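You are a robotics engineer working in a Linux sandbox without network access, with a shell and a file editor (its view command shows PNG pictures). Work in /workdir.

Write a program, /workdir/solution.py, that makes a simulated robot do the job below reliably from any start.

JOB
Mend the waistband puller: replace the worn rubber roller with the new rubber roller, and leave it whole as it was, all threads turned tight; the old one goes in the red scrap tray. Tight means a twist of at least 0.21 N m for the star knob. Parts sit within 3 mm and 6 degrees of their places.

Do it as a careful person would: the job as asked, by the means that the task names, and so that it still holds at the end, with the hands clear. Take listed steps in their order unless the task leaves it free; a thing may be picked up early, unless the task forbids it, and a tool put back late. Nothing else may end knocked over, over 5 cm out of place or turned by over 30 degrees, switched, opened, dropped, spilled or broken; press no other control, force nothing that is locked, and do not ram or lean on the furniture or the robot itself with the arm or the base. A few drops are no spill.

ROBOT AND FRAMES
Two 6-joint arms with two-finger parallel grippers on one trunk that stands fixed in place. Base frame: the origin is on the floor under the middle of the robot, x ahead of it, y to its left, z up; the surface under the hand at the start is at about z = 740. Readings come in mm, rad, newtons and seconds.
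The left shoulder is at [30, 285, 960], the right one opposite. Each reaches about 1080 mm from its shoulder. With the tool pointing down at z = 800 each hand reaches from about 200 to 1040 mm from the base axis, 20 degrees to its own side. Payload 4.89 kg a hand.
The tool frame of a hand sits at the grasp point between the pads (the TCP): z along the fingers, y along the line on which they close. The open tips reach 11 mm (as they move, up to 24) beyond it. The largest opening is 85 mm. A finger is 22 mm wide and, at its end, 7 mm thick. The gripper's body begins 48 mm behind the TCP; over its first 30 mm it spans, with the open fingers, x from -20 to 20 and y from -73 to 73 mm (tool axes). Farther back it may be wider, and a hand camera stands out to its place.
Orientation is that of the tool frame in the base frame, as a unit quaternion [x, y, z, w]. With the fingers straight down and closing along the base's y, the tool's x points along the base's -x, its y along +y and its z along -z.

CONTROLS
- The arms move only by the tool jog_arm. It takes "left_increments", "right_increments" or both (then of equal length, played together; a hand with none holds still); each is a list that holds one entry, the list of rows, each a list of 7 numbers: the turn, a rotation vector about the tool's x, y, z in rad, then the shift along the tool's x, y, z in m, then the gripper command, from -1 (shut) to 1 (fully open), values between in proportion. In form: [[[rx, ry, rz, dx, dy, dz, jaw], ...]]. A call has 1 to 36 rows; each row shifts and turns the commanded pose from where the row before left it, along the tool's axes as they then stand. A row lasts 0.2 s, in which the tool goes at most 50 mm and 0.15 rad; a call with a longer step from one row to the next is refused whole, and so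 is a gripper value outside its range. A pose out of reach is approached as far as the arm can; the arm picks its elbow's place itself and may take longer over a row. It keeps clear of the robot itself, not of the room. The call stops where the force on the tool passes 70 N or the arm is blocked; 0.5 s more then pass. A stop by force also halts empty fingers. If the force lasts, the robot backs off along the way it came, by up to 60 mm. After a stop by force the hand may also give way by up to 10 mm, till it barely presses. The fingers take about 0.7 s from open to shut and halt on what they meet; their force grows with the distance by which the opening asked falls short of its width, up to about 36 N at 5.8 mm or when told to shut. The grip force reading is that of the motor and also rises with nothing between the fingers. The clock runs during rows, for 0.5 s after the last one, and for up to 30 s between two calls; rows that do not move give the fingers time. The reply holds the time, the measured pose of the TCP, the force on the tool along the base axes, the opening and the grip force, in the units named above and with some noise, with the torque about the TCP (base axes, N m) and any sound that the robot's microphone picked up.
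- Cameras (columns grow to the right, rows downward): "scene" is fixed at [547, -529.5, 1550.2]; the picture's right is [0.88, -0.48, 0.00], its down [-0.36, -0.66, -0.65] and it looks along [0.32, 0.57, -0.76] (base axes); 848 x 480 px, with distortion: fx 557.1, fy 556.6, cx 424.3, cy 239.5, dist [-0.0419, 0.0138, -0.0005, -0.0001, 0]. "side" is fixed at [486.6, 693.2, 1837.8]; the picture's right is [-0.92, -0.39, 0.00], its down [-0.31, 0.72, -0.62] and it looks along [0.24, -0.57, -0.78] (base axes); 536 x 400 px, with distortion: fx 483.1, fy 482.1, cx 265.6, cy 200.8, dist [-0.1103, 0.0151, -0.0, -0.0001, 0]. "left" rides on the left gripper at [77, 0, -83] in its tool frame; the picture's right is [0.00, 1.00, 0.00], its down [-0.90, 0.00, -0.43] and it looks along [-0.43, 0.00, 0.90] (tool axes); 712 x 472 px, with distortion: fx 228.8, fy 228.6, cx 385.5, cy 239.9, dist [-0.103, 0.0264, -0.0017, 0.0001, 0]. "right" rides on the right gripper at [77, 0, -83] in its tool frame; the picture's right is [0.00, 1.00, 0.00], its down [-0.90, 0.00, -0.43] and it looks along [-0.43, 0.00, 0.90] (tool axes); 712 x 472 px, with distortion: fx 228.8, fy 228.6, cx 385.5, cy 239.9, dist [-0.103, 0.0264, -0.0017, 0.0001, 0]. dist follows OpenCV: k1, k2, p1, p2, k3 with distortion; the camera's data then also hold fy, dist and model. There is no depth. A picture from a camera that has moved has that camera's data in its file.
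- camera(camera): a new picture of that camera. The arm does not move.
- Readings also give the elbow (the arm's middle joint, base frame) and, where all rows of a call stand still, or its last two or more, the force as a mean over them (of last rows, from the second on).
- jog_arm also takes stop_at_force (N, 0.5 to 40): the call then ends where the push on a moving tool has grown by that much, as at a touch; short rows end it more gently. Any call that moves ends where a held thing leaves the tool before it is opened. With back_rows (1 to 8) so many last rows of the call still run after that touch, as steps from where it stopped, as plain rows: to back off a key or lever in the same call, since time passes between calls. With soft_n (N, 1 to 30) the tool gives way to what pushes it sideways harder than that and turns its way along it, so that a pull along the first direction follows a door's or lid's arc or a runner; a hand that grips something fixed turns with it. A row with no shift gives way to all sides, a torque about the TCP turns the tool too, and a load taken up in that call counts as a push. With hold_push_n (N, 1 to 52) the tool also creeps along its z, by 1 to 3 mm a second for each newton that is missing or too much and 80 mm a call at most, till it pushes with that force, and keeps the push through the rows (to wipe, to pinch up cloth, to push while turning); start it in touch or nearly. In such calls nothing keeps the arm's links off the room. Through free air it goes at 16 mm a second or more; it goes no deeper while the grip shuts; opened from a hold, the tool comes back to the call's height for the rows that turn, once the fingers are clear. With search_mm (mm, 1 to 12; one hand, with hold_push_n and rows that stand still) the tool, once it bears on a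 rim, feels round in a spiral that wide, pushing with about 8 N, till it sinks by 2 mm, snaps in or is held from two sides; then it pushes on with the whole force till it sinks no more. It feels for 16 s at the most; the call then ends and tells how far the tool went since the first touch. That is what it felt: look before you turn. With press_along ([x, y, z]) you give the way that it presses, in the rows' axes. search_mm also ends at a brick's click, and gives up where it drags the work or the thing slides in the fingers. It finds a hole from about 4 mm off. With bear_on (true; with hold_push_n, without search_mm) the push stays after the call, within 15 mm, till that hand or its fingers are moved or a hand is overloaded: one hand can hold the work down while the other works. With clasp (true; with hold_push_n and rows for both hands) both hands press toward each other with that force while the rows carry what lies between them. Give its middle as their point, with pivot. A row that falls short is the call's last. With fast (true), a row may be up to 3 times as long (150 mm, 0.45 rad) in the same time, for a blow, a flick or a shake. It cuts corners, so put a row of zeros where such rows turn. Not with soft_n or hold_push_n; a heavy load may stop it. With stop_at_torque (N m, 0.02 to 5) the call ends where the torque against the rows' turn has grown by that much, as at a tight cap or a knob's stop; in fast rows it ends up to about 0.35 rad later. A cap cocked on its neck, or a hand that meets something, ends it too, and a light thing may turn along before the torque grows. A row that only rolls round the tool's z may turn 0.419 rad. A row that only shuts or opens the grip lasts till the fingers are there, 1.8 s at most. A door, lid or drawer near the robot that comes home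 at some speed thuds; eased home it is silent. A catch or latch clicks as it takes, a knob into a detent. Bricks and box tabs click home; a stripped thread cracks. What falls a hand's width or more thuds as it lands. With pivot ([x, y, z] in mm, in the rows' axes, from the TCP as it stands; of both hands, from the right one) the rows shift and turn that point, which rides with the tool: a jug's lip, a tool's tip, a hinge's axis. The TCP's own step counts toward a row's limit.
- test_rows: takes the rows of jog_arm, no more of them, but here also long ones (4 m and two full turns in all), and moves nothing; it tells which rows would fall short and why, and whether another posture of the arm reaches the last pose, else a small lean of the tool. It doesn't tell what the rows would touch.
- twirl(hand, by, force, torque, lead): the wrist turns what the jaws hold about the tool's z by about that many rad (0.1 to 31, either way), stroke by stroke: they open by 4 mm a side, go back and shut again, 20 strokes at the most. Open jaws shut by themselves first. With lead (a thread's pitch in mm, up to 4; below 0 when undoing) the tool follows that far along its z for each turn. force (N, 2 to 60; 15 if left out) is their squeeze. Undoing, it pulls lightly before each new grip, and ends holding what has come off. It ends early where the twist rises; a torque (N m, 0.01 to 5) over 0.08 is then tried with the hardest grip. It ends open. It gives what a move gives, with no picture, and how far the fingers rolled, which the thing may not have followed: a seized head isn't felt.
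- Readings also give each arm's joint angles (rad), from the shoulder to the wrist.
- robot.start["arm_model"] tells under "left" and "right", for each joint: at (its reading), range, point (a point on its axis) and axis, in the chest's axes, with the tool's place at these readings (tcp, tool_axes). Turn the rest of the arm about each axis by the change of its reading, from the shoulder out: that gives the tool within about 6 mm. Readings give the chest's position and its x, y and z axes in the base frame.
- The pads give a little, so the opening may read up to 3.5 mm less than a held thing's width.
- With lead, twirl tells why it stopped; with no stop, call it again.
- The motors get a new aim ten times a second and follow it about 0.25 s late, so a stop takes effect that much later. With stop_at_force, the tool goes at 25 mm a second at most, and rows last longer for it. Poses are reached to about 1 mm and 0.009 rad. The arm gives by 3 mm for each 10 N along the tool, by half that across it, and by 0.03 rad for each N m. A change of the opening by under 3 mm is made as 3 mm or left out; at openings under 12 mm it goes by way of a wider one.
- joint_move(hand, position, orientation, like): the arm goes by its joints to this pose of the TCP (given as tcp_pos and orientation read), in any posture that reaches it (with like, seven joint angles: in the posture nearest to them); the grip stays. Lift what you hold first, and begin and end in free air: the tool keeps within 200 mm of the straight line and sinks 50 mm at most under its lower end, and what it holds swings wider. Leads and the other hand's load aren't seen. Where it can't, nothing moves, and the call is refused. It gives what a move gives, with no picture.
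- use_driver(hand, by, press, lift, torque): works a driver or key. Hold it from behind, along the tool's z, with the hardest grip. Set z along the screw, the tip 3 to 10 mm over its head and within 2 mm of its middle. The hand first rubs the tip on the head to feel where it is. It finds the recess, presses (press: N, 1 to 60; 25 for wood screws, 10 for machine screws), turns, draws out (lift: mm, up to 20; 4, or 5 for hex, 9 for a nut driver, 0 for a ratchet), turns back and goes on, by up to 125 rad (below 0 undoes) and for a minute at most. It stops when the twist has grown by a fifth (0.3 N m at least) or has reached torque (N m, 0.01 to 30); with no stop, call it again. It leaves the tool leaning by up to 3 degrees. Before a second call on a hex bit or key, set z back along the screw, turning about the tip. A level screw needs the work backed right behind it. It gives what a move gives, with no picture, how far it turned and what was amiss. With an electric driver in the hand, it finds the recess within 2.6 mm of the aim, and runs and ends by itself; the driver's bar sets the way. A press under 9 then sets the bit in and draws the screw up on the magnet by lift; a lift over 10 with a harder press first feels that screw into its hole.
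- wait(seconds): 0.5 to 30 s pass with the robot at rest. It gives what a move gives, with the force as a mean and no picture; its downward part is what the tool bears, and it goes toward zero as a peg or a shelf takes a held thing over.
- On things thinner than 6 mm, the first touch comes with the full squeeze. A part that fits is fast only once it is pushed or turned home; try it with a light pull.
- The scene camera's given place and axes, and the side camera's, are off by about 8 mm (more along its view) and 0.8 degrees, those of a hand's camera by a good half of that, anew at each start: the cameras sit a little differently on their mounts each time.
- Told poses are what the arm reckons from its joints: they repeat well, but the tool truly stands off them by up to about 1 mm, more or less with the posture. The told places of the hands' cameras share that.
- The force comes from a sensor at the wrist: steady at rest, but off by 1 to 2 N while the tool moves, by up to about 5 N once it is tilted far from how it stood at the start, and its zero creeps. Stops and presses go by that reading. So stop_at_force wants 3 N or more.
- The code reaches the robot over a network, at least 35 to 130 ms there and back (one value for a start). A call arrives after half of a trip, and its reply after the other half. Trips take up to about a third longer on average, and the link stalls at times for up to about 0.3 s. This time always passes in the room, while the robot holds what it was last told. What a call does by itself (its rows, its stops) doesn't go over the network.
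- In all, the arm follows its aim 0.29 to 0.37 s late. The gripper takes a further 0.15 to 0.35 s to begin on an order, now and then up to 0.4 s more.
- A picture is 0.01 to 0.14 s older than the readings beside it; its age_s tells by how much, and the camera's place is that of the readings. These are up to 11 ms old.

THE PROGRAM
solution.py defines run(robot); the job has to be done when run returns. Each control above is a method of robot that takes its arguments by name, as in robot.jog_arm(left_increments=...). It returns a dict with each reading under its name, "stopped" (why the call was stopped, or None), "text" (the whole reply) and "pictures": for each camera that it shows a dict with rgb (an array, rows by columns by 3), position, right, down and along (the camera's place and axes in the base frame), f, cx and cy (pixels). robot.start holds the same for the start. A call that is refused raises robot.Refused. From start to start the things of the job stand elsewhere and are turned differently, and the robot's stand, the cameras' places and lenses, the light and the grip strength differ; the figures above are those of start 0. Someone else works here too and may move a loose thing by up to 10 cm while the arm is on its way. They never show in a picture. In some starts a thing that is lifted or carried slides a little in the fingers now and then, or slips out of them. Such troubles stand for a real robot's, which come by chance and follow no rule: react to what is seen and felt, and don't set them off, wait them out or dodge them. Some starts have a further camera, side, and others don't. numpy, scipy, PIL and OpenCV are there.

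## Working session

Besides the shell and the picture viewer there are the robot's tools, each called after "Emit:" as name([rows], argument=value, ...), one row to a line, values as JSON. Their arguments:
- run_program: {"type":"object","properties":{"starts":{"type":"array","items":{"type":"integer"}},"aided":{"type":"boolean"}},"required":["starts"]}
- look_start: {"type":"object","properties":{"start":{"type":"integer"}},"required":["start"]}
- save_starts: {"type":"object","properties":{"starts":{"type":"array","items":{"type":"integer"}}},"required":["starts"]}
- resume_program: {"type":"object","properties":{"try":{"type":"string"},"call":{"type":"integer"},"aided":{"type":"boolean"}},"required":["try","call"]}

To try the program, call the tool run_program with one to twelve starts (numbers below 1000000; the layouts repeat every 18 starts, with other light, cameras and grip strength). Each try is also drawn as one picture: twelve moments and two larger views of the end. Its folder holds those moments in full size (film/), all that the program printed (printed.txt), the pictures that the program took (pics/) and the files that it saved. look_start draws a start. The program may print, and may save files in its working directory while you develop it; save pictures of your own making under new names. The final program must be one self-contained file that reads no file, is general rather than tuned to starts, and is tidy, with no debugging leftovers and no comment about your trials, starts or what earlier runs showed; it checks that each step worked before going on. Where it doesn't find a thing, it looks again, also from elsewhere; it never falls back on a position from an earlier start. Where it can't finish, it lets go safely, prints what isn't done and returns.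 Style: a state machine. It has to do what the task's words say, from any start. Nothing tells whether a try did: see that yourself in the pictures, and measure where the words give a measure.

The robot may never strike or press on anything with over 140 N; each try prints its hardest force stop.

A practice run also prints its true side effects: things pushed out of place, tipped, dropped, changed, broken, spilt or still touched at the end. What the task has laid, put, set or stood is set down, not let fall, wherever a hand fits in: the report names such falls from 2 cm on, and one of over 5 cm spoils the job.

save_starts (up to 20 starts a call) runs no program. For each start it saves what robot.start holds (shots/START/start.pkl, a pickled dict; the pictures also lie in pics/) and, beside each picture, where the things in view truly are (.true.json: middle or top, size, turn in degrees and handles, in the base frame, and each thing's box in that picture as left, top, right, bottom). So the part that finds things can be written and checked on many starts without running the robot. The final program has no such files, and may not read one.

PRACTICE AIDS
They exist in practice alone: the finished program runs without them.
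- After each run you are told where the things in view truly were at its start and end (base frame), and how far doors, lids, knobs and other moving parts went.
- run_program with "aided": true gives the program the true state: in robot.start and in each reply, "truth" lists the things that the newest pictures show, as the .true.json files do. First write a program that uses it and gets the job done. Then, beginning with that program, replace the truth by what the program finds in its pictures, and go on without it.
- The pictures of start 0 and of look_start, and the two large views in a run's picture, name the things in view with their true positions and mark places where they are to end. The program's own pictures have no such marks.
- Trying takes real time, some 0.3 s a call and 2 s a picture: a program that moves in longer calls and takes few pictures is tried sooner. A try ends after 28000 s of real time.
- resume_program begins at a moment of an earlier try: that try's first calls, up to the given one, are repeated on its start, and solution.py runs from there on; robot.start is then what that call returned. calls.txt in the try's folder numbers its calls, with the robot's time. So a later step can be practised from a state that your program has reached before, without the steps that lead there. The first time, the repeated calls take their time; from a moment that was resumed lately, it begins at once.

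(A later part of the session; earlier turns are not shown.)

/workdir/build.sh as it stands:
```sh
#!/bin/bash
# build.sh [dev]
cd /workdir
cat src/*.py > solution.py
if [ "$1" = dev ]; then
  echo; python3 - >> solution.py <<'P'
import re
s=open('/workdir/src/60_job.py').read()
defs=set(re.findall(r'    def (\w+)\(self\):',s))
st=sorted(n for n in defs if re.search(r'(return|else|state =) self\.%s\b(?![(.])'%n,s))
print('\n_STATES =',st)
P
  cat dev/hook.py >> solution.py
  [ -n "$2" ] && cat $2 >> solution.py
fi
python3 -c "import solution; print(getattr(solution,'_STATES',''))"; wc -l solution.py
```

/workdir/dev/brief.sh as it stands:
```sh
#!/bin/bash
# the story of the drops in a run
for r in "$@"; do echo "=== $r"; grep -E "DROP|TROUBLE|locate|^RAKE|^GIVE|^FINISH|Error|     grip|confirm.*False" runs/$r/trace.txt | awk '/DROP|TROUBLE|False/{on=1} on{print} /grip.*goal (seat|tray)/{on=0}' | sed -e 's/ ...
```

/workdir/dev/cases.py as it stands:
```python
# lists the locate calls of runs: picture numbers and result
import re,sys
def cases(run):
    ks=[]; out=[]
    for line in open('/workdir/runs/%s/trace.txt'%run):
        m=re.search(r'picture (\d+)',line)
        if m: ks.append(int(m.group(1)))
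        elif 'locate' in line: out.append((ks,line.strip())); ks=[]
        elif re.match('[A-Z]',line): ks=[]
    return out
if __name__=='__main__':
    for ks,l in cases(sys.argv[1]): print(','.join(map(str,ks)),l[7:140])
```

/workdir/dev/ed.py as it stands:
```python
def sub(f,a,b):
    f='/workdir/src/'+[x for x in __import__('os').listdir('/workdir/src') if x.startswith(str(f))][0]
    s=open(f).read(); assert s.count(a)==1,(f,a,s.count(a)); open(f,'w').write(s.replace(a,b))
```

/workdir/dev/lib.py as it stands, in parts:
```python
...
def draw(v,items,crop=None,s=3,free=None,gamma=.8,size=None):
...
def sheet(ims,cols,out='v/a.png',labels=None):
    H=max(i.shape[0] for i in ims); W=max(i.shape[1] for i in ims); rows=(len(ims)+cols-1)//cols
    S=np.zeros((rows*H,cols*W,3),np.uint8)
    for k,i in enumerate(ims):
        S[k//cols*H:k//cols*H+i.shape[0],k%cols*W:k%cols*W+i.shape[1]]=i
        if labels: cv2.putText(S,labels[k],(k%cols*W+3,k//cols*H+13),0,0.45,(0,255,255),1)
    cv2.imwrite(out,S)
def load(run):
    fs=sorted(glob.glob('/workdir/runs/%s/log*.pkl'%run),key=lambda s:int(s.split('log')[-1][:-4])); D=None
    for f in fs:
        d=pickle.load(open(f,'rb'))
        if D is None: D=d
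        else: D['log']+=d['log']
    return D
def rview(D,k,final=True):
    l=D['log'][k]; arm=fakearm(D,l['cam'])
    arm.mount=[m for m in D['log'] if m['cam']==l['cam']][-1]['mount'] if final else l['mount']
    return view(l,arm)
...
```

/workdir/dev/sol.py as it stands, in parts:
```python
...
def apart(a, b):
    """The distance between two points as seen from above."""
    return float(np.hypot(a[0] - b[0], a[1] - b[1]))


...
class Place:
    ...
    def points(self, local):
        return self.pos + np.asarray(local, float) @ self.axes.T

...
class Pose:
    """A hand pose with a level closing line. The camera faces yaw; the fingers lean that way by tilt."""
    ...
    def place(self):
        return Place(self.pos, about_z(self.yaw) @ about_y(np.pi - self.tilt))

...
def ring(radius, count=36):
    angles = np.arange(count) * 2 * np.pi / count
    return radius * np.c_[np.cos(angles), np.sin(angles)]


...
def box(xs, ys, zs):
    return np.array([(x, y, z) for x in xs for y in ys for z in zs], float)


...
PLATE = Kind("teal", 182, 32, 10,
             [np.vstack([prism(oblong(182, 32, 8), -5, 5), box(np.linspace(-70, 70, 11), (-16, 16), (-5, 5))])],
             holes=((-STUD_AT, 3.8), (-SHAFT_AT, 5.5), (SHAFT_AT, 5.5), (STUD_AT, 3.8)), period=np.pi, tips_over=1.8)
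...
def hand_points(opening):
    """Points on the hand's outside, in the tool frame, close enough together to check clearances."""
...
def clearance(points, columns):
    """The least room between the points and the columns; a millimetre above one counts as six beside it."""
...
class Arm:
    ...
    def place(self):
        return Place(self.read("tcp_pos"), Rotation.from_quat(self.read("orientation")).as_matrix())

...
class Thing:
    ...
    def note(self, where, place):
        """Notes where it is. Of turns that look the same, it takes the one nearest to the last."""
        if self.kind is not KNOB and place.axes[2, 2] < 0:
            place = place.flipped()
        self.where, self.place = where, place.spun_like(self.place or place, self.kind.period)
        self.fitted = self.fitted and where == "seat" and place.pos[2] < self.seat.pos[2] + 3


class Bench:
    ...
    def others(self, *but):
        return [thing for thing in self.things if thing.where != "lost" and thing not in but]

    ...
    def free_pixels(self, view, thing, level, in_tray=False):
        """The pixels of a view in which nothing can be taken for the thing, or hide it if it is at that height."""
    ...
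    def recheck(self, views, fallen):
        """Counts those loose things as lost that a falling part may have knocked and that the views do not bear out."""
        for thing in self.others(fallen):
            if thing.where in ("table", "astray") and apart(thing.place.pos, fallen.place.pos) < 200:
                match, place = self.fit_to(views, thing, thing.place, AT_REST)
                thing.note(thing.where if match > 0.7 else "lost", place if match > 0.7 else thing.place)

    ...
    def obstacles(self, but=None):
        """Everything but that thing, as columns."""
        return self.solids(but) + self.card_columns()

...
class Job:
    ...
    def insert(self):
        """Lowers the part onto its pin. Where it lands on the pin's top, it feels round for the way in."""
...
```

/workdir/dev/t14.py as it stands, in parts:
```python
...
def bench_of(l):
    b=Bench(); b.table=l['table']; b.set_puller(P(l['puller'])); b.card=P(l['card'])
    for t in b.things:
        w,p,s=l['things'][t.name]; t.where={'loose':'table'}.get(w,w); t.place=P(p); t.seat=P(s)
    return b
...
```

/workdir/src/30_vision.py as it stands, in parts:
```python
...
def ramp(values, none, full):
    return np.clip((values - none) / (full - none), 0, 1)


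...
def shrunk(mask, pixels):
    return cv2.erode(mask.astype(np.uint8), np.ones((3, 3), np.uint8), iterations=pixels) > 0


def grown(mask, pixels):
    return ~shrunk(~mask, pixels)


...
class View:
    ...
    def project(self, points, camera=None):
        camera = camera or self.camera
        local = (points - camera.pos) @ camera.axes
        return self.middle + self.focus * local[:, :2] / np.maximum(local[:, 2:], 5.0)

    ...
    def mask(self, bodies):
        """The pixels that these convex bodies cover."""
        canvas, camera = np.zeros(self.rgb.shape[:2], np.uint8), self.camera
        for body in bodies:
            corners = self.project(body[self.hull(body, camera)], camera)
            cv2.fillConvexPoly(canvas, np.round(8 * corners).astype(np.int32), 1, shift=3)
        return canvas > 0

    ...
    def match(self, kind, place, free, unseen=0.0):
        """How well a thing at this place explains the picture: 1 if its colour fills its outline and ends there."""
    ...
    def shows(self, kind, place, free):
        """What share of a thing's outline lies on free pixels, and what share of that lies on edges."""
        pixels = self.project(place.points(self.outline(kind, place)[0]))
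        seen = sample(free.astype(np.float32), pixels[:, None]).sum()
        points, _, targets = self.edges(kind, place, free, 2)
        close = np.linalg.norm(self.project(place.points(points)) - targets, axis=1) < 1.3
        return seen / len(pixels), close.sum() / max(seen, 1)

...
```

Emit:
run_program(starts=[0,5,10,13], aided=true)

```text
start 0: the program ran to its end; ended at 2911 s after 732 calls; force stops 0; side effects: none; picture: runs/020_start0/film.png
truly, at the start (base frame, mm): new rubber roller middle [847.0, -292.0, 758.0], turned 43.0 degrees; nylon gear middle [870.0, -123.0, 806.0], turned -90.0 degrees; bearing plate middle [870.0, -100.0, 818.0], turned -90.0 degrees; star knob middle [870.0, -23.0, 832.0], turned -90.0 degrees; star knob middle [870.0, -177.0, 832.0], turned -90.0 degrees; worn rubber roller middle [870.0, -123.0, 782.0], turned -90.0 degrees; red scrap tray top [860.0, 213.0, 744.0], turned -105.0 degrees
truly, at the end (base frame, mm): new rubber roller middle [870.0, -124.0, 782.0], turned 76.0 degrees; nylon gear middle [869.0, -123.0, 806.0], turned -25.0 degrees; bearing plate middle [869.0, -100.0, 818.0], turned -90.0 degrees; star knob middle [870.0, -23.0, 832.0], turned -61.0 degrees; star knob middle [870.0, -177.0, 832.0], turned -147.0 degrees; worn rubber roller middle [860.0, 212.0, 762.0], turned -15.0 degrees; red scrap tray top [860.0, 213.0, 744.0], turned -105.0 degrees
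take: something is in the way of the fingers at the bearing plate
Done: the new roller is in, both knobs are tight, and the worn roller is in the scrap tray.

start 5: the program ran to its end; ended at 4185 s after 1126 calls; force stops 0; side effects: none; picture: runs/020_start5/film.png
truly, at the start (base frame, mm): new rubber roller middle [906.0, -20.0, 758.0], turned 168.0 degrees; nylon gear middle [820.0, -73.0, 806.0], turned -90.0 degrees; bearing plate middle [820.0, -50.0, 818.0], turned -90.0 degrees; star knob middle [820.0, 27.0, 832.0], turned -90.0 degrees; star knob middle [820.0, -127.0, 832.0], turned -90.0 degrees; worn rubber roller middle [820.0, -73.0, 782.0], turned -90.0 degrees; red scrap tray top [935.0, 140.0, 744.0], turned -114.0 degrees
truly, at the end (base frame, mm): 
take: something is in the way of the fingers at the second star knob
take: something is in the way of the fingers at the second star knob
take: something is in the way of the fingers at the second star knob
take: something is in the way of the fingers at the second star knob
Traceback (most recent call last):
  File "solution.py", line 1864, in run
    try: job.work()
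         ~~~~~~~~^^
  File "solution.py", line 1306, in work
    state = state()
  File "solution.py", line 1826, in g
    try: return f(self)
                ~^^^^^^
  File "solution.py", line 1469, in search
    views = [self.look_from(arm, pose) for arm, pose in tour]
             ~~~~~~~~~~~~~~^^^^^^^^^^^
  File "solution.py", line 1389, in look_from
    self.travel(arm, pose)
    ~~~~~~~~~~~^^^^^^^^^^^
  File "solution.py", line 1337, in travel
    self.travel_alone(arm, pose)
    ~~~~~~~~~~~~~~~~~^^^^^^^^^^^
  File "solution.py", line 1349, in travel_alone
    arm.go(step, LOADED_SPEED if loaded else EMPTY_SPEED)
    ~~~~~~^^^^^^^^^^^^^^^^^^^^^^^^^^^^^^^^^^^^^^^^^^^^^^^
  File "solution.py", line 774, in go
    stopped = self.play(path)
  File "solution.py", line 754, in play
    self.reply = self.robot.jog_arm(**{f"{self.side}_increments": [chunk]}, **options)
                 ~~~~~~~~~~~~~~~~~~^^^^^^^^^^^^^^^^^^^^^^^^^^^^^^^^^^^^^^^^^^^^^^^^^^^
  File "solution.py", line 1801, in call
    if s.t > _CTX.get("cap", 3500) or len(_LOG["log"]) > _CTX.get("pics", 200): raise RuntimeError("practice cap")
                                                                                ^^^^^^^^^^^^^^^^^^^^^^^^^^^^^^^^^^
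RuntimeError: practice cap

start 10: the program ran to its end; ended at 2853 s after 695 calls; force stops 0; side effects: none; picture: runs/020_start10/film.png
truly, at the start (base frame, mm): new rubber roller middle [810.0, -27.0, 758.0], turned 88.0 degrees; nylon gear middle [870.0, -123.0, 806.0], turned -90.0 degrees; bearing plate middle [870.0, -100.0, 818.0], turned -90.0 degrees; star knob middle [870.0, -23.0, 832.0], turned -90.0 degrees; star knob middle [870.0, -177.0, 832.0], turned -90.0 degrees; worn rubber roller middle [870.0, -123.0, 782.0], turned -90.0 degrees; red scrap tray top [950.0, 149.0, 744.0], turned -114.0 degrees
truly, at the end (base frame, mm): new rubber roller middle [870.0, -123.0, 782.0], turned 103.0 degrees; nylon gear middle [870.0, -124.0, 806.0], turned -46.0 degrees; bearing plate middle [870.0, -100.0, 818.0], turned -90.0 degrees; star knob middle [870.0, -23.0, 832.0], turned -53.0 degrees; star knob middle [870.0, -177.0, 832.0], turned -100.0 degrees; worn rubber roller middle [951.0, 148.0, 766.0], turned 90.0 degrees; red scrap tray top [950.0, 149.0, 744.0], turned -114.0 degrees
Done: the new roller is in, both knobs are tight, and the worn roller is in the scrap tray.

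start 13: the program ran to its end; ended at 560 s after 124 calls; force stops 0; side effects: wp knob0 on the floor; picture: runs/020_start13/film.png
truly, at the start (base frame, mm): new rubber roller middle [711.0, -286.0, 758.0], turned 159.0 degrees; nylon gear middle [870.0, -123.0, 806.0], turned -90.0 degrees; bearing plate middle [870.0, -100.0, 818.0], turned -90.0 degrees; star knob middle [870.0, -23.0, 832.0], turned -90.0 degrees; star knob middle [870.0, -177.0, 832.0], turned -90.0 degrees; worn rubber roller middle [870.0, -123.0, 782.0], turned -90.0 degrees; red scrap tray top [841.0, 207.0, 744.0], turned -85.0 degrees; red scrap tray middle [841.0, 207.0, 755.0], turned -85.0 degrees
truly, at the end (base frame, mm): new rubber roller middle [711.0, -286.0, 758.0], turned 159.0 degrees; nylon gear middle [870.0, -123.0, 806.0], turned -90.0 degrees; bearing plate middle [870.0, -100.0, 818.0], turned -90.0 degrees; star knob middle [-1321.0, -2214.0, 12.0], turned -159.0 degrees; star knob middle [870.0, -177.0, 832.0], turned -90.0 degrees; worn rubber roller middle [870.0, -123.0, 782.0], turned -90.0 degrees; red scrap tray top [841.0, 207.0, 744.0], turned -85.0 degrees
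search: the first star knob is nowhere to be seen
Not done: put the worn roller in the scrap tray, fit the new roller, fit the nylon gear, fit the bearing plate, fit the first star knob, fit the second star knob
```

```bash
cd /workdir; dev/brief.sh 020_start5 020_start13 | sed -e 's/goal //; s/locate //' | cut -c1-130 | head -120; dev/brief.sh 020_start0 | grep -B4 -A4 TROUBLE | cut -c1-150
```

```text
=== 020_start5
 DROP ('first knob', False) at 48
 first knob 0.90 table [633. 30. 750.] lean 180/None true [([634, 31, 749], 180)] 
 first knob 0.90 table [633. 31. 750.] lean 180/None true [([634, 31, 749], 180)] 
 grip left yaw 15 tilt -1.00 open 49 table 
 first knob 0.85 table [635. 30. 757.] lean 90/-30 true [([636, 30, 755], 90)] 
 grip right yaw -30 tilt -0.90 open 49 table 
 first knob 0.86 table [647. 44. 751.] lean 0/None true [([647, 44, 749], 0)] 
 grip right yaw 15 tilt 0.00 open 49 table 
 DROP ('second knob', False) at 80
 second knob 0.89 table [692. -85. 757.] lean 90/-21 true [([691, -86, 756], 90)] 
 grip right yaw -21 tilt -0.78 open 49 table 
 TROUBLE something is in the way of the fingers at the second knob
 second knob 0.88 table [692. -86. 757.] lean 90/-21 true [([691, -86, 756], 90)] 
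 grip right yaw -21 tilt -0.78 open 49 table 
 TROUBLE something is in the way of the fingers at the second knob
 second knob 0.85 table [692. -86. 757.] lean 90/-22 true [([691, -86, 756], 90)] 
 grip right yaw -22 tilt -0.78 open 49 table 
 TROUBLE something is in the way of the fingers at the second knob
 second knob 0.91 table [692. -86. 757.] lean 90/-20 true [([691, -86, 756], 90)] 
 grip right yaw -20 tilt -0.78 open 49 table 
 TROUBLE something is in the way of the fingers at the second knob
 second knob 0.90 table [692. -86. 757.] lean 90/-21 true [([691, -86, 756], 90)] 
 grip right yaw 69 tilt 0.00 open 37 table 
 second knob 0.91 table [702. -78. 757.] lean 90/-91 true [([701, -79, 755], 90)] 
 grip right yaw -91 tilt -1.00 open 49 table 
 second knob 0.86 table [704. -77. 751.] lean 0/None true [([703, -78, 749], 0)] 
 grip right yaw 90 tilt 0.00 open 50 table 
 DROP ('bearing plate', False) at 11
 bearing plate 0.84 astray [819. -50. 820.] lean 23/90 true [([820, -50, 818], 0)] 
 grip right yaw 90 tilt 0.00 open 50 table 
 bearing plate 0.68 table [ 599. -120. 746.] lean 0/90 true [([599, -120, 745], 0)] 
 bearing plate 0.73 table [ 598. -121. 746.] lean 0/90 true [([599, -120, 745], 0)] 
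 grip right yaw 75 tilt 0.00 open 64 table 
 DROP ('nylon gear', False) at 33
 nylon gear 0.75 table [729. -74. 747.] lean 0/None true [] 
 nylon gear 0.85 table [728. -75. 747.] lean 0/None true [] 
 bearing plate 0.70 table [ 599. -120. 746.] lean 180/90 true [] 
 bearing plate 0.73 table [ 598. -121. 746.] lean 0/90 true [] 
 second knob 0.89 table [675. -83. 751.] lean 0/None true [] 
 bearing plate 0.71 table [ 599. -120. 746.] lean 0/90 true [] 
 bearing plate 0.73 table [ 598. -121. 746.] lean 180/90 true [] 
 grip left yaw -90 tilt 0.14 open 64 tray 
=== 020_start13
 DROP ('first knob', False) at 8
 first knob 0.12 astray [893. 655. 751.] lean 161/-91 true [([870, -177, 832], 0)] 
 first knob 0.25 astray [ 983. -100. 802.] lean 65/-126 true [([870, -177, 832], 0)] 
 first knob 0.10 table [442. 221. 755.] lean 90/2 true [([870, -177, 832], 0)] 
 first knob 0.47 astray [980. -99. 805.] lean 116/-67 true [([870, -177, 832], 0)] 
 first knob 0.36 table [1073. -810. 749.] lean 180/None true [([870, -177, 832], 0)] 
 first knob 0.30 astray [1022. -349. 754.] lean 80/-115 true [([870, -177, 832], 0)] 
GIVE_UP t=547 #122 first knob -> table
 grip right yaw 75 tilt 0.00 open 64 goal seat 
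 DROP ('bearing plate', True) at 38
 locate bearing plate 0.89 table [773. -93. 745.] lean 0/75 true [([773, -93, 745], 0)] 
 grip right yaw 75 tilt 0.00 open 50 goal seat 
 TROUBLE something is in the way of the fingers at the bearing plate
 locate bearing plate 0.95 table [749. 2. 745.] lean 0/74 true [([750, 2, 745], 0)] 
 grip right yaw 74 tilt 0.00 open 50 goal seat 
 DROP ('first knob', True) at 49
 locate first knob 0.93 table [770. 12. 750.] lean 0/None true [([771, 12, 749], 0)] 
```

```bash
cd /workdir && grep -B9 -A3 "TROUBLE" runs/020_start5/trace.txt | head -30 | cut -c1-230; grep -B9 -A3 "TROUBLE" runs/020_start0/trace.txt | cut -c1-230;  grep -E "confirm|table 7" runs/020_start5/trace.txt | cut -c1-100; python3 dev/cases.py 020_start5 | cut -c1-130 | tail -42
```

```text
CHOOSE t=867 #160 second star knob -> table
PLAN t=867 #160 second star knob -> table
     grip right yaw -21 tilt -0.78 open 49 goal table cpu 1.0
APPROACH t=867 #160 second star knob -> table
     #162 picture 40
     confirm second star knob table True match 0.88
     est table [692.3 -85.5 756.6] yaw 158.8 lean 90.0 hold None true ([691.0, -86.0, 756.0], 69.0, 90)
TAKE t=881 #162 second star knob -> table
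     #165 jog_arm r {'stop_at_force': 5.0} [701.8, -89.3, 792.6] F [-1.3, -0.2, 0.9] Tz -0.08 open 49.3 stopped in row 24 (right hand): touch
  TROUBLE something is in the way of the fingers at the second star knob
     est lost [692.3 -85.5 756.6] yaw 158.8 lean 90.0 hold None true ([691.0, -86.0, 756.0], 69.0, 90)
RECOVER t=889 #165 second star knob -> table
     #166 jog_arm r {'stop_at_force': 15} [700.7, -89.0, 883.2] F [-0.7, 0.5, 0.9] Tz -0.01 open 49.3 
--
CHOOSE t=928 #177 second star knob -> table
PLAN t=928 #177 second star knob -> table
     grip right yaw -21 tilt -0.78 open 49 goal table cpu 1.1
APPROACH t=928 #177 second star knob -> table
     #179 picture 45
     confirm second star knob table True match 0.91
     est table [691.6 -86.4 756.6] yaw 158.5 lean 90.0 hold None true ([691.0, -86.0, 756.0], 69.0, 90)
TAKE t=942 #179 second star knob -> table
     #182 jog_arm r {'stop_at_force': 5.0} [698.6, -89.2, 790.0] F [-0.7, -0.1, 0.4] Tz -0.05 open 49.3 stopped in row 25 (right hand): touch
  TROUBLE something is in the way of the fingers at the second star knob
     est lost [691.6 -86.4 756.6] yaw 158.5 lean 90.0 hold None true ([691.0, -86.0, 756.0], 69.0, 90)
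RECOVER t=951 #182 second star knob -> table
     #183 jog_arm r {'stop_at_force': 15} [700.0, -89.2, 883.1] F [-0.5, 0.4, 0.7] Tz -0.01 open 49.3 
--
CHOOSE t=990 #196 second star knob -> table
PLAN t=990 #196 second star knob -> table
CHOOSE t=2000 #526 bearing plate -> seat
PLAN t=2000 #526 bearing plate -> seat
     grip right yaw 75 tilt 0.00 open 50 goal seat cpu 0.1
APPROACH t=2000 #526 bearing plate -> seat
     #529 picture 127
     confirm bearing plate table True match 0.96
     est table [773.2 -92.8 745.1] yaw -105.2 lean 0.0 hold None true ([773.0, -93.0, 745.0], -105.0, 0)
TAKE t=2020 #529 bearing plate -> seat
     #532 jog_arm r {'stop_at_force': 5.0} [773.5, -92.7, 769.3] F [0.0, 0.3, 0.0] Tz 0.01 open 50.4 stopped in row 29 (right hand): touch
  TROUBLE something is in the way of the fingers at the bearing plate
     est lost [773.2 -92.8 745.1] yaw -105.2 lean 0.0 hold None true ([773.0, -93.0, 745.0], -105.0, 0)
RECOVER t=2029 #532 bearing plate -> seat
     #533 jog_arm r {'stop_at_force': 15} [772.6, -92.7, 882.6] F [0.2, 0.5, -0.2] Tz -0.01 open 50.4 
     table 741.2 puller [820.6 -49.9 741.2] -90.37 card (array([1045.7,  -57. ,  873.7]), 2) [('new 
     confirm first star knob seat True match 0.97
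     confirm first star knob table True match 0.93
     confirm first star knob table True match 0.86
     confirm second star knob seat True match 0.97
     confirm second star knob table True match 0.88
     confirm second star knob table True match 0.91
     confirm second star knob table True match 0.92
     confirm second star knob table True match 0.87
     confirm second star knob table True match 0.87
     confirm second star knob table True match 0.87
     confirm bearing plate seat True match 0.96
     confirm nylon gear seat True match 0.96
     confirm worn roller seat True match 0.99
     confirm worn roller seat True match 0.99
     confirm worn roller seat True match 0.99
     confirm worn roller seat True match 0.99
     confirm worn roller seat True match 1.00
     confirm worn roller seat True match 0.99
     confirm worn roller seat True match 0.99
     confirm worn roller seat True match 1.00
     confirm worn roller seat True match 1.00
     confirm worn roller seat True match 1.00
     confirm worn roller seat True match 0.99
     confirm worn roller seat True match 1.00
     confirm worn roller seat True match 1.00
     confirm worn roller seat True match 0.99
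     confirm worn roller seat True match 1.00
     confirm worn roller seat True match 0.99
     confirm worn roller seat True match 0.99
     confirm worn roller seat True match 0.99
     confirm worn roller seat True match 0.99
     confirm worn roller seat True match 0.99
     confirm worn roller seat True match 0.99
     confirm worn roller seat True match 0.99
     confirm worn roller seat True match 1.00
131,132,133,134 bearing plate 0.70 table [ 599. -120.  746.] lean 0/90 true [] cpu 9
135,136,137,138 bearing plate 0.73 table [ 598. -121.  746.] lean 0/90 true [] cpu 8
140,141,142,143 bearing plate 0.70 table [ 599. -120.  746.] lean 0/90 true [] cpu 9
144,145,146,147 bearing plate 0.73 table [ 598. -121.  746.] lean 180/90 true [] cpu 9
149,150,151,152 bearing plate 0.70 table [ 599. -120.  746.] lean 180/90 true [] cpu 8
153,154,155,156 bearing plate 0.73 table [ 598. -120.  746.] lean 0/90 true [] cpu 9
158,159,160,161 bearing plate 0.70 table [ 599. -120.  746.] lean 180/90 true [] cpu 9
162,163,164,165 bearing plate 0.73 table [ 598. -121.  746.] lean 180/90 true [] cpu 9
167,168,169,170 bearing plate 0.70 table [ 599. -120.  746.] lean 0/90 true [] cpu 9
171,172,173,174 bearing plate 0.73 table [ 598. -121.  746.] lean 180/90 true [] cpu 9
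176,177,178,179 bearing plate 0.70 table [ 599. -120.  746.] lean 180/90 true [] cpu 9
180,181,182,183 bearing plate 0.73 table [ 598. -121.  746.] lean 0/90 true [] cpu 9
185,186,187,188 bearing plate 0.70 table [ 599. -120.  746.] lean 180/90 true [] cpu 9
189,190,191,192 bearing plate 0.73 table [ 598. -121.  746.] lean 0/90 true [] cpu 9
194,195,196,197 bearing plate 0.70 table [ 599. -120.  746.] lean 180/90 true [] cpu 9
198,199,200,201 bearing plate 0.73 table [ 598. -121.  746.] lean 180/90 true [] cpu 8
203,204,205,206 bearing plate 0.70 table [ 599. -120.  746.] lean 0/90 true [] cpu 9
207,208,209,210 bearing plate 0.73 table [ 598. -121.  746.] lean 0/90 true [] cpu 9
212,213,214,215 bearing plate 0.71 table [ 599. -120.  746.] lean 180/90 true [] cpu 9
216,217,218,219 bearing plate 0.73 table [ 598. -121.  746.] lean 0/90 true [] cpu 9
221,222,223,224 bearing plate 0.70 table [ 599. -120.  746.] lean 180/90 true [] cpu 9
225,226,227,228 bearing plate 0.73 table [ 598. -121.  746.] lean 0/90 true [] cpu 9
230,231,232,233 bearing plate 0.69 table [ 599. -120.  746.] lean 0/90 true [] cpu 9
234,235,236,237 bearing plate 0.73 table [ 598. -121.  746.] lean 180/90 true [] cpu 9
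239,240,241,242 bearing plate 0.70 table [ 599. -120.  746.] lean 180/90 true [] cpu 9
243,244,245,246 bearing plate 0.73 table [ 598. -121.  746.] lean 180/90 true [] cpu 8
248,249,250,251 bearing plate 0.71 table [ 599. -120.  746.] lean 180/90 true [] cpu 9
252,253,254,255 bearing plate 0.72 table [ 598. -121.  746.] lean 180/90 true [] cpu 9
257,258,259,260 bearing plate 0.70 table [ 599. -120.  746.] lean 0/90 true [] cpu 9
261,262,263,264 bearing plate 0.73 table [ 598. -121.  746.] lean 0/90 true [] cpu 9
266,267,268,269 bearing plate 0.70 table [ 599. -120.  746.] lean 180/90 true [] cpu 9
270,271,272,273 bearing plate 0.73 table [ 598. -121.  746.] lean 180/90 true [] cpu 9
275,276,277,278 bearing plate 0.69 table [ 599. -120.  746.] lean 180/90 true [] cpu 9
279,280,281,282 bearing plate 0.73 table [ 598. -120.  746.] lean 0/90 true [] cpu 9
284,285,286,287 bearing plate 0.71 table [ 599. -120.  746.] lean 0/90 true [] cpu 9
288,289,290,291 bearing plate 0.73 table [ 598. -121.  746.] lean 0/90 true [] cpu 9
293,294,295,296 bearing plate 0.70 table [ 599. -120.  746.] lean 180/90 true [] cpu 9
297,298,299,300 bearing plate 0.73 table [ 598. -121.  746.] lean 180/90 true [] cpu 9
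302,303,304,305 bearing plate 0.70 table [ 599. -120.  746.] lean 180/90 true [] cpu 9
306,307,308,309 bearing plate 0.73 table [ 598. -121.  746.] lean 180/90 true [] cpu 9
311,312,313,314 bearing plate 0.70 table [ 599. -120.  746.] lean 0/90 true [] cpu 9
315,316,317,318 bearing plate 0.73 table [ 598. -121.  746.] lean 0/90 true [] cpu 9
```

```bash
cd /workdir && cat > /tmp/x.py <<'E'
import sys; sys.path.insert(0,'/workdir/dev')
from lib import *
from t14 import bench_of
D=load('020_start5'); ims=[];lab=[]
def crop(im,c,h=120): return cv2.resize(cv2.warpAffine(im,np.float32([[1,0,h-c[0]],[0,1,h-c[1]]]),(2*h,2*h)),(300,300))
A=[];B=[]
for k in (139,140,141,142,143):
    v=rview(D,k); b=bench_of(D['log'][k]); c=v.project(b.plate.place.pos[None])[0]
    fr=b.free_pixels(v,b.plate,746); m=v.mask([b.plate.body]); m=shrunk(m,3)
    print(k,v.match(PLATE,b.plate.place,fr),v.shows(PLATE,b.plate.place,fr),np.percentile((v.rgb[m][:,0]+.02)/(v.rgb[m][:,1]+.02),[5,25,50,75,95]),np.median(v.rgb[m],axis=0))
    A.append(crop(draw(v,[],None,1),c)); B.append(crop(cv2.cvtColor((255*v.colours['teal']).astype(np.uint8),cv2.COLOR_GRAY2BGR),c))
C=[]
v=rview(D,40); C.append(cv2.resize(draw(v,[],None,1)[:,120:592],(300,300))); print({k:(x[0],x[1][0].round()) for k,x in D['log'][40]['things'].items()})
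D=load('020_start0'); v=rview(D,127); C.append(cv2.resize(draw(v,[],None,1)[:,120:592],(300,300))); print({k:(x[0],x[1][0].round()) for k,x in D['log'][127]['things'].items()}); print([(t['name'],t.get('centre')) for t in D['log'][127]['truth']])
sheet(A+B+C,5)
E
python3 /tmp/x.py
```

```text
139 0.3033178448677063 (np.float32(1.0), np.float64(0.3742690058479532)) [0.7  0.84 0.85 0.86 0.88] [0.65 0.77 0.78]
140 0.9036832451820374 (np.float32(1.0), np.float64(0.9283154121863799)) [0.65 0.67 0.69 0.73 0.77] [0.41 0.61 0.63]
141 0.8316163420677185 (np.float32(1.0), np.float64(0.9442379182156134)) [0.69 0.72 0.74 0.77 0.82] [0.43 0.59 0.6 ]
142 0.76640385389328 (np.float32(1.0), np.float64(0.5338345864661654)) [0.68 0.7  0.73 0.79 0.83] [0.44 0.62 0.63]
143 0.3705810606479645 (np.float32(1.0), np.float64(0.5)) [0.78 0.8  0.83 0.85 0.88] [0.57 0.7  0.72]
{'scrap tray': ('table', array([938., 141., 756.])), 'worn roller': ('seat', array([820., -73., 783.])), 'new roller': ('table', array([906., -20., 759.])), 'nylon gear': ('seat', array([820., -73., 807.])), 'bearing plate': ('seat', array([821., -50., 819.])), 'first star knob': ('table', array([648.,  45., 751.])), 'second star knob': ('table', array([692., -85., 757.]))}
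{'scrap tray': ('table', array([860., 212., 755.])), 'worn roller': ('tray', array([859., 212., 762.])), 'new roller': ('seat', array([ 870., -124.,  782.])), 'nylon gear': ('seat', array([ 869., -123.,  806.])), 'bearing plate': ('table', array([773., -93., 745.])), 'first star knob': ('table', array([662., -42., 750.])), 'second star knob': ('table', array([ 717., -221.,  750.]))}
[('new rubber roller', [870.0, -124.0, 782.0]), ('nylon gear', [869.0, -123.0, 806.0]), ('bearing plate', [773.0, -93.0, 745.0]), ('star knob', [663.0, -41.0, 749.0]), ('star knob', [716.0, -221.0, 749.0]), ('worn rubber roller', [860.0, 212.0, 762.0]), ('red scrap tray', None), ('red scrap tray', [860.0, 213.0, 755.0]), ('puller leaflet', [1128.0, -108.0, 873.0])]
```

View /workdir/v/a.png

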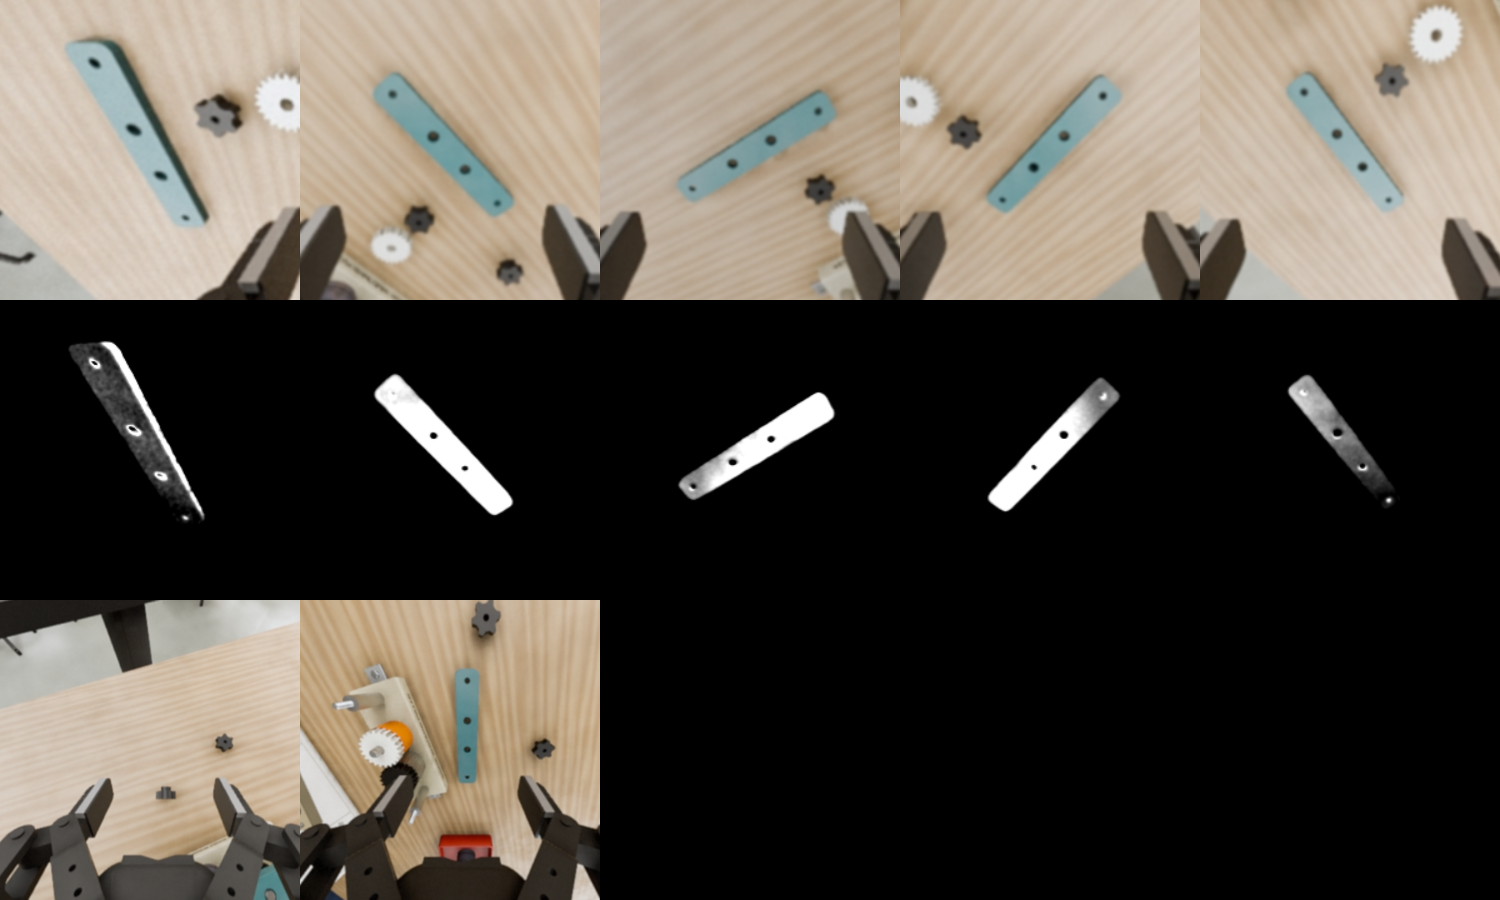

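```bash
cd /workdir && cat > /tmp/y.py <<'E'
import sys; sys.path.insert(0,'/workdir/dev')
from lib import *
from t14 import bench_of
D=load('020_start5'); b=bench_of(D['log'][40])
for pos in ([701.8,-89.3,792.6],[698.6,-89.2,790.],[706,-91,770]):
    print(pos,clearance(Pose(np.array(pos),np.radians(-21),-.78).place.points(hand_points(49)),b.obstacles(b.knobs[1])))
E
python3 /tmp/y.py; python3 - <<'E'
import sys; sys.path.insert(0,'dev')
from ed import sub
sub(20,'''    wrist = [np.c_[ring(radius, 24), np.full(24, z)] for radius, z in ((40, -88), (42, -140), (60, -200), (60, -290))]
''','''    wrist = [np.c_[ring(np.interp(back, (88, 140, 200), (40, 44, 60)), 20), np.full(20, -back)]
             for back in (*range(88, 210, 12), 250, 290)]
''')
E
python3 /tmp/y.py
cat > /tmp/x.py <<'E'
import sys; sys.path.insert(0,'/workdir/dev')
from lib import *
from t14 import bench_of
import os
for run in [r for r in sorted(os.listdir('runs')) if r[:3] in('016','017','019','020')]:
    D=pickle.load(open('runs/%s/log0.pkl'%run,'rb')); ins=[];out=[]
    for k in list(range(0,2))+list(range(10,len(D['log']),2)):
        v=rview(D,k); b=bench_of(D['log'][max(k,10)]); 
        if b.plate.where not in('seat','table'): continue
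        r,g,bl=np.moveaxis(v.rgb,2,0); m=v.mask([b.plate.body]); fr=b.free_pixels(v,b.plate,b.plate.place.pos[2])
        i=shrunk(m,3)&fr&(g>.45)
        if i.sum()>100: ins.append(np.percentile((g-r)[i],20))
        o=~grown(m,12)&fr&(abs(bl/(g+.01)-1.03)<.3); out.append([(o&(g-r>t)).sum() for t in(.04,.06,.08)])
    print(run,'inside g-r min %.2f'%min(ins+[9]),'outside px',np.max(out,axis=0))
E
python3 /tmp/x.py
```

```text
[701.8, -89.3, 792.6] 5.613940319969931
[698.6, -89.2, 790.0] 8.814514329338337
[706, -91, 770] 1.4031558873063261
[701.8, -89.3, 792.6] 5.613940319969931
[698.6, -89.2, 790.0] 8.814514329338337
[706, -91, 770] -6.452498725435342
016_start1 inside g-r min 0.13 outside px [8957 6736 6326]
016_start12 inside g-r min 0.10 outside px [6307 4510 2003]
016_start13 inside g-r min 0.14 outside px [7295 6490 5914]
016_start14 inside g-r min 0.14 outside px [4805 2748  912]
016_start17 inside g-r min 0.13 outside px [15337  5123  3278]
016_start6 inside g-r min 0.13 outside px [2497  846  680]
016_start7 inside g-r min 0.13 outside px [17833  6843  5437]
016_start8 inside g-r min 0.11 outside px [9260 6370 3055]
017_start11 inside g-r min 0.17 outside px [17256  3513  2452]
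017_start15 inside g-r min 0.15 outside px [4489 2218 1737]
017_start2 inside g-r min -0.02 outside px [3316 3043 2739]
017_start4 inside g-r min 0.14 outside px [3914 2277 1951]
019_start15 inside g-r min 0.15 outside px [4163 2291 1768]
019_start3 inside g-r min 0.09 outside px [5165 2641 1367]
019_start6 inside g-r min 0.11 outside px [2496 2306 2130]
019_start9 inside g-r min 0.01 outside px [6815 1615 1370]
020_start0 inside g-r min 0.17 outside px [7051 5010 4690]
020_start10 inside g-r min 0.17 outside px [7746 5697 4480]
020_start13 inside g-r min 0.16 outside px [7577 3144 2832]
020_start5 inside g-r min 0.14 outside px [7492 2385 1702]
```

```bash
cd /workdir && python3 - <<'E'
import sys; sys.path.insert(0,'dev')
from ed import sub
sub(20,'''    camera = box(np.arange(45, 106, 6), np.arange(-15, 16, 6), (-77,))
    connector = box((-60, -50, -40), (-16, -8, 0, 8, 16), (-78,))
    return np.vstack([finger, finger * (1, -1, 1), *wrist, camera, connector])
''','''    camera = box(np.arange(45, 106, 6), np.arange(-15, 16, 6), (-77,))
    connector = box((-60, -50, -40), (-16, -8, 0, 8, 16), (-78,))
    their_ends = box((-60, 105), (-16, -5, 5, 16), (-90, -102, -114, -126))
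    return np.vstack([finger, finger * (1, -1, 1), *wrist, camera, connector, their_ends])
''')
sub(30,'''        teal = ramp(red / green, 0.88, 0.76) * ramp(green, 0.08, 0.14) * ramp(abs(blue / green - 1.03), 0.3, 0.2)
''','''        teal = (np.maximum(ramp(red / green, 0.88, 0.76), ramp(green - red, 0.06, 0.1))
                * ramp(green, 0.08, 0.14) * ramp(abs(blue / green - 1.03), 0.3, 0.2))
''')
sub(50,'''    fitted: bool = False   # it has been put back in its seat
''','''    fitted: bool = False   # it has been put back in its seat
    vouched: bool = False  # a search has found it just where it was thought to be
''')
sub(50,'''        """Counts loose things as lost that are not where this view should show them. Tells whether there were any."""
        gone = []
        for thing in self.others(but):
            if thing.where == "table":
''','''        """Counts loose things as lost that are not where this view should show them. Tells whether there were any."""
        gone = []
        for thing in self.others(but):
            if thing.where == "table" and not thing.vouched:
''')
sub(60,'''        thing.note(*found)
        if apart(thing.place.pos, last.pos) > 120:  # too far off to be sure: look again round the new place
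            thing.where = "lost"
        else:
            bench.recheck(views, thing)
''','''        thing.note(*found)
        thing.vouched = np.linalg.norm(thing.place.pos - last.pos) < 4
        if apart(thing.place.pos, last.pos) > 120:  # too far off to be sure: look again round the new place
            thing.where = "lost"
        elif not thing.vouched:
            bench.recheck(views, thing)
''')
sub(60,'''        part.where = "hand"
''','''        part.where, part.vouched = "hand", False
''')
E
python3 /tmp/y.py; sed -n '/def search/,/# ---- deciding/p' src/60_job.py; (python3 dev/t20.py 020_start5 020_start0 020_start10 020_start13 016_start17 016_start7 017_start11 016_start12 >/tmp/a.txt & python3 dev/t14.py 020_start5 020_start0 016_start12 016_start13 016_start7 016_start8 016_start6 016_start1 016_start14; wait; cat /tmp/a.txt)
```

```text
[701.8, -89.3, 792.6] -7.483393138533302
[698.6, -89.2, 790.0] -6.9814708408146
[706, -91, 770] -14.392829282846614
    def search(self):
        """Looks for what is lost: round where it was last, over the whole table, and round the puller."""
        bench = self.bench
        thing = next(thing for thing in bench.things if thing.where == "lost")
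        last, match, found = thing.place or bench.puller, 0.0, None
        near = self.tours(last)
        wide = [[stop for stop in self.lookouts() if stop[0] is arm] for arm in self.arms]
        for count, tour in enumerate(near + wide + self.tours(bench.puller)):
            views = [self.look_from(arm, pose) for arm, pose in tour]
            if thing is bench.tray:
                if bench.spot(thing, views):
                    return self.choose
                continue
            match, found = best([(match, found), bench.locate(thing, views)])
            if match > (0.72 if count else 0.82):
                break
        else:
            self.troubles += 3
        if match < 0.5:
            print(f"search: the {thing.name} is nowhere to be seen")
            return self.give_up
        thing.note(*found)
        thing.vouched = np.linalg.norm(thing.place.pos - last.pos) < 4
        if apart(thing.place.pos, last.pos) > 120:  # too far off to be sure: look again round the new place
            thing.where = "lost"
        elif not thing.vouched:
            bench.recheck(views, thing)
        return self.choose

    # ---- deciding
020_start5 fS:97/0.9 sS:97/0.5 bS:98/1.0
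020_start0 fS:96/0.7 sS:96/0.5 bS:99/0.6 nS:95/1.1 wS:95/1.0 wT:97/0.9 nT:96/0.9 nA:100/0.6
016_start12 fS:96/0.6 fT:96/0.6 sS:95/0.6 sT:97/0.2 bS:98/0.5 bT:99/0.8 nS:93/0.4 nT:93/0.6 wS:99/0.3 wT:99/0.7 nT:98/0.9 nS:99/0.8 nT:95/0.1 nS:79/0.7 bT:99/0.5 bS:99/0.8 fT:95/0.5 fS:96/0.7 sT:95/0.1 sS:94/0.6
016_start13 fS:96/0.5 fT:97/0.8 sS:97/0.6 sT:97/0.5 bS:98/0.3 bT:98/1.1 nS:93/0.8 nT:96/0.6 wS:99/0.6 wT:99/0.6 nT:99/0.8 nS:100/1.0 nT:96/0.8 nS:80/0.9 bT:98/0.8 bS:98/0.4 fT:97/0.6 fS:96/0.7 sT:95/0.9 sS:96/0.7
016_start7 fS:97/0.2 fT:93/0.7 sS:98/0.5 sT:98/0.8 bS:99/0.5 bT:99/0.1 nS:95/0.4 nT:95/0.8 wS:88/0.4 wT:69/0.4 nT:87/0.3 nS:99/0.7 nT:96/1.1 nS:83/0.4 bT:99/0.5 bS:98/0.6 fT:95/0.6 fS:97/0.2 sT:96/0.7 sS:98/0.5
016_start8 fS:97/0.8 fT:98/0.7 sS:97/0.8 sT:97/0.4 bS:99/0.5 bT:99/0.4 nS:97/0.3 nT:95/0.1 wS:91/1.1 wT:98/1.7 nT:97/0.5 nS:99/0.1 nT:95/0.3 nS:90/0.7 bT:99/0.4 bS:99/0.8 fT:99/0.4 fS:96/0.6 sT:97/0.4 sS:97/0.8
016_start6 fS:97/0.2 fT:96/0.7 sS:97/0.2 sT:95/0.8 bS:98/0.3 bT:98/0.4 nS:77/0.5 nT:96/0.7 wS:95/0.3 wT:97/0.4 nT:96/0.2 nS:99/0.7 nT:96/0.5 nS:84/0.2 bT:97/0.2 bS:98/0.1 fT:96/0.1 fS:98/0.4 sT:96/0.4 sS:98/0.4
016_start1 fS:95/0.5 fT:95/1.3 sS:96/0.4 sT:93/0.7 bS:98/0.6 bT:98/1.2 nS:94/0.9 nT:91/0.3 wS:96/0.7 wT:97/0.7 nT:95/0.7 nS:99/0.8 nT:93/0.3 nS:75/0.2 bT:97/1.0 bS:98/0.8 fT:91/0.5 fS:96/0.2 sT:93/0.7 sS:96/0.4
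016_start14 fS:94/0.6 fT:92/0.9 sS:93/0.5 sT:96/0.2 bS:98/0.3 bT:98/0.1 nS:75/0.2 nT:97/0.3 wS:91/1.3 wT:97/0.7 nT:97/0.8 nS:99/0.4 nT:97/0.4 nS:80/0.1 bT:97/0.0 bS:98/0.6 fT:93/0.8 fS:89/0.8 sT:95/0.4 sS:93/0.5
020_start5 r 94 98 97 96 98 | l 96 98 97 97 98 | r 94 98 97 96 99 | l 96 98 97 97 98 [819.7 -50.4 740.6]
020_start0 r 91 96 97 96 98 | l 96 99 97 98 98 | r 91 96 98 96 98 | l 97 99 97 99 98 [869.1 -99.9 740.6]
020_start10 r 88 97 98 96 99 | l 94 99 97 98 98 | r 88 97 97 96 99 | l 94 99 97 98 98 [869.9 -99.4 740.6]
020_start13 r 98 97 97 95 98 | l 94 98 96 98 97 | r 98 97 96 95 98 | l 94 98 96 98 97 [870.1 -99.2 740.6]
016_start17 r 97 99 99 98 99 | l 94 98 98 98 98 | r 97 99 99 98 99 | l 94 98 98 98 98 [819.7  -0.  740.6]
016_start7 r 95 99 99 98 99 | l 94 99 98 99 99 | r 95 99 99 98 99 | l 99 99 98 98 99 [870.2   0.1 740.6]
017_start11 r 98 99 99 98 99 | l 96 99 98 99 99 | r 98 99 99 98 99 | l 96 99 98 99 99 [870.6 -99.7 740.6]
016_start12 r 92 98 99 97 99 | l 93 98 98 97 99 | r 92 98 99 97 99 | l 91 98 98 98 99 [819.7 -49.6 740.6]
```

```bash
cd /workdir && ./build.sh dev | tail -1; rm -rf dev/src_021; cp -r src dev/src_021
```

```text
1890 solution.py
```

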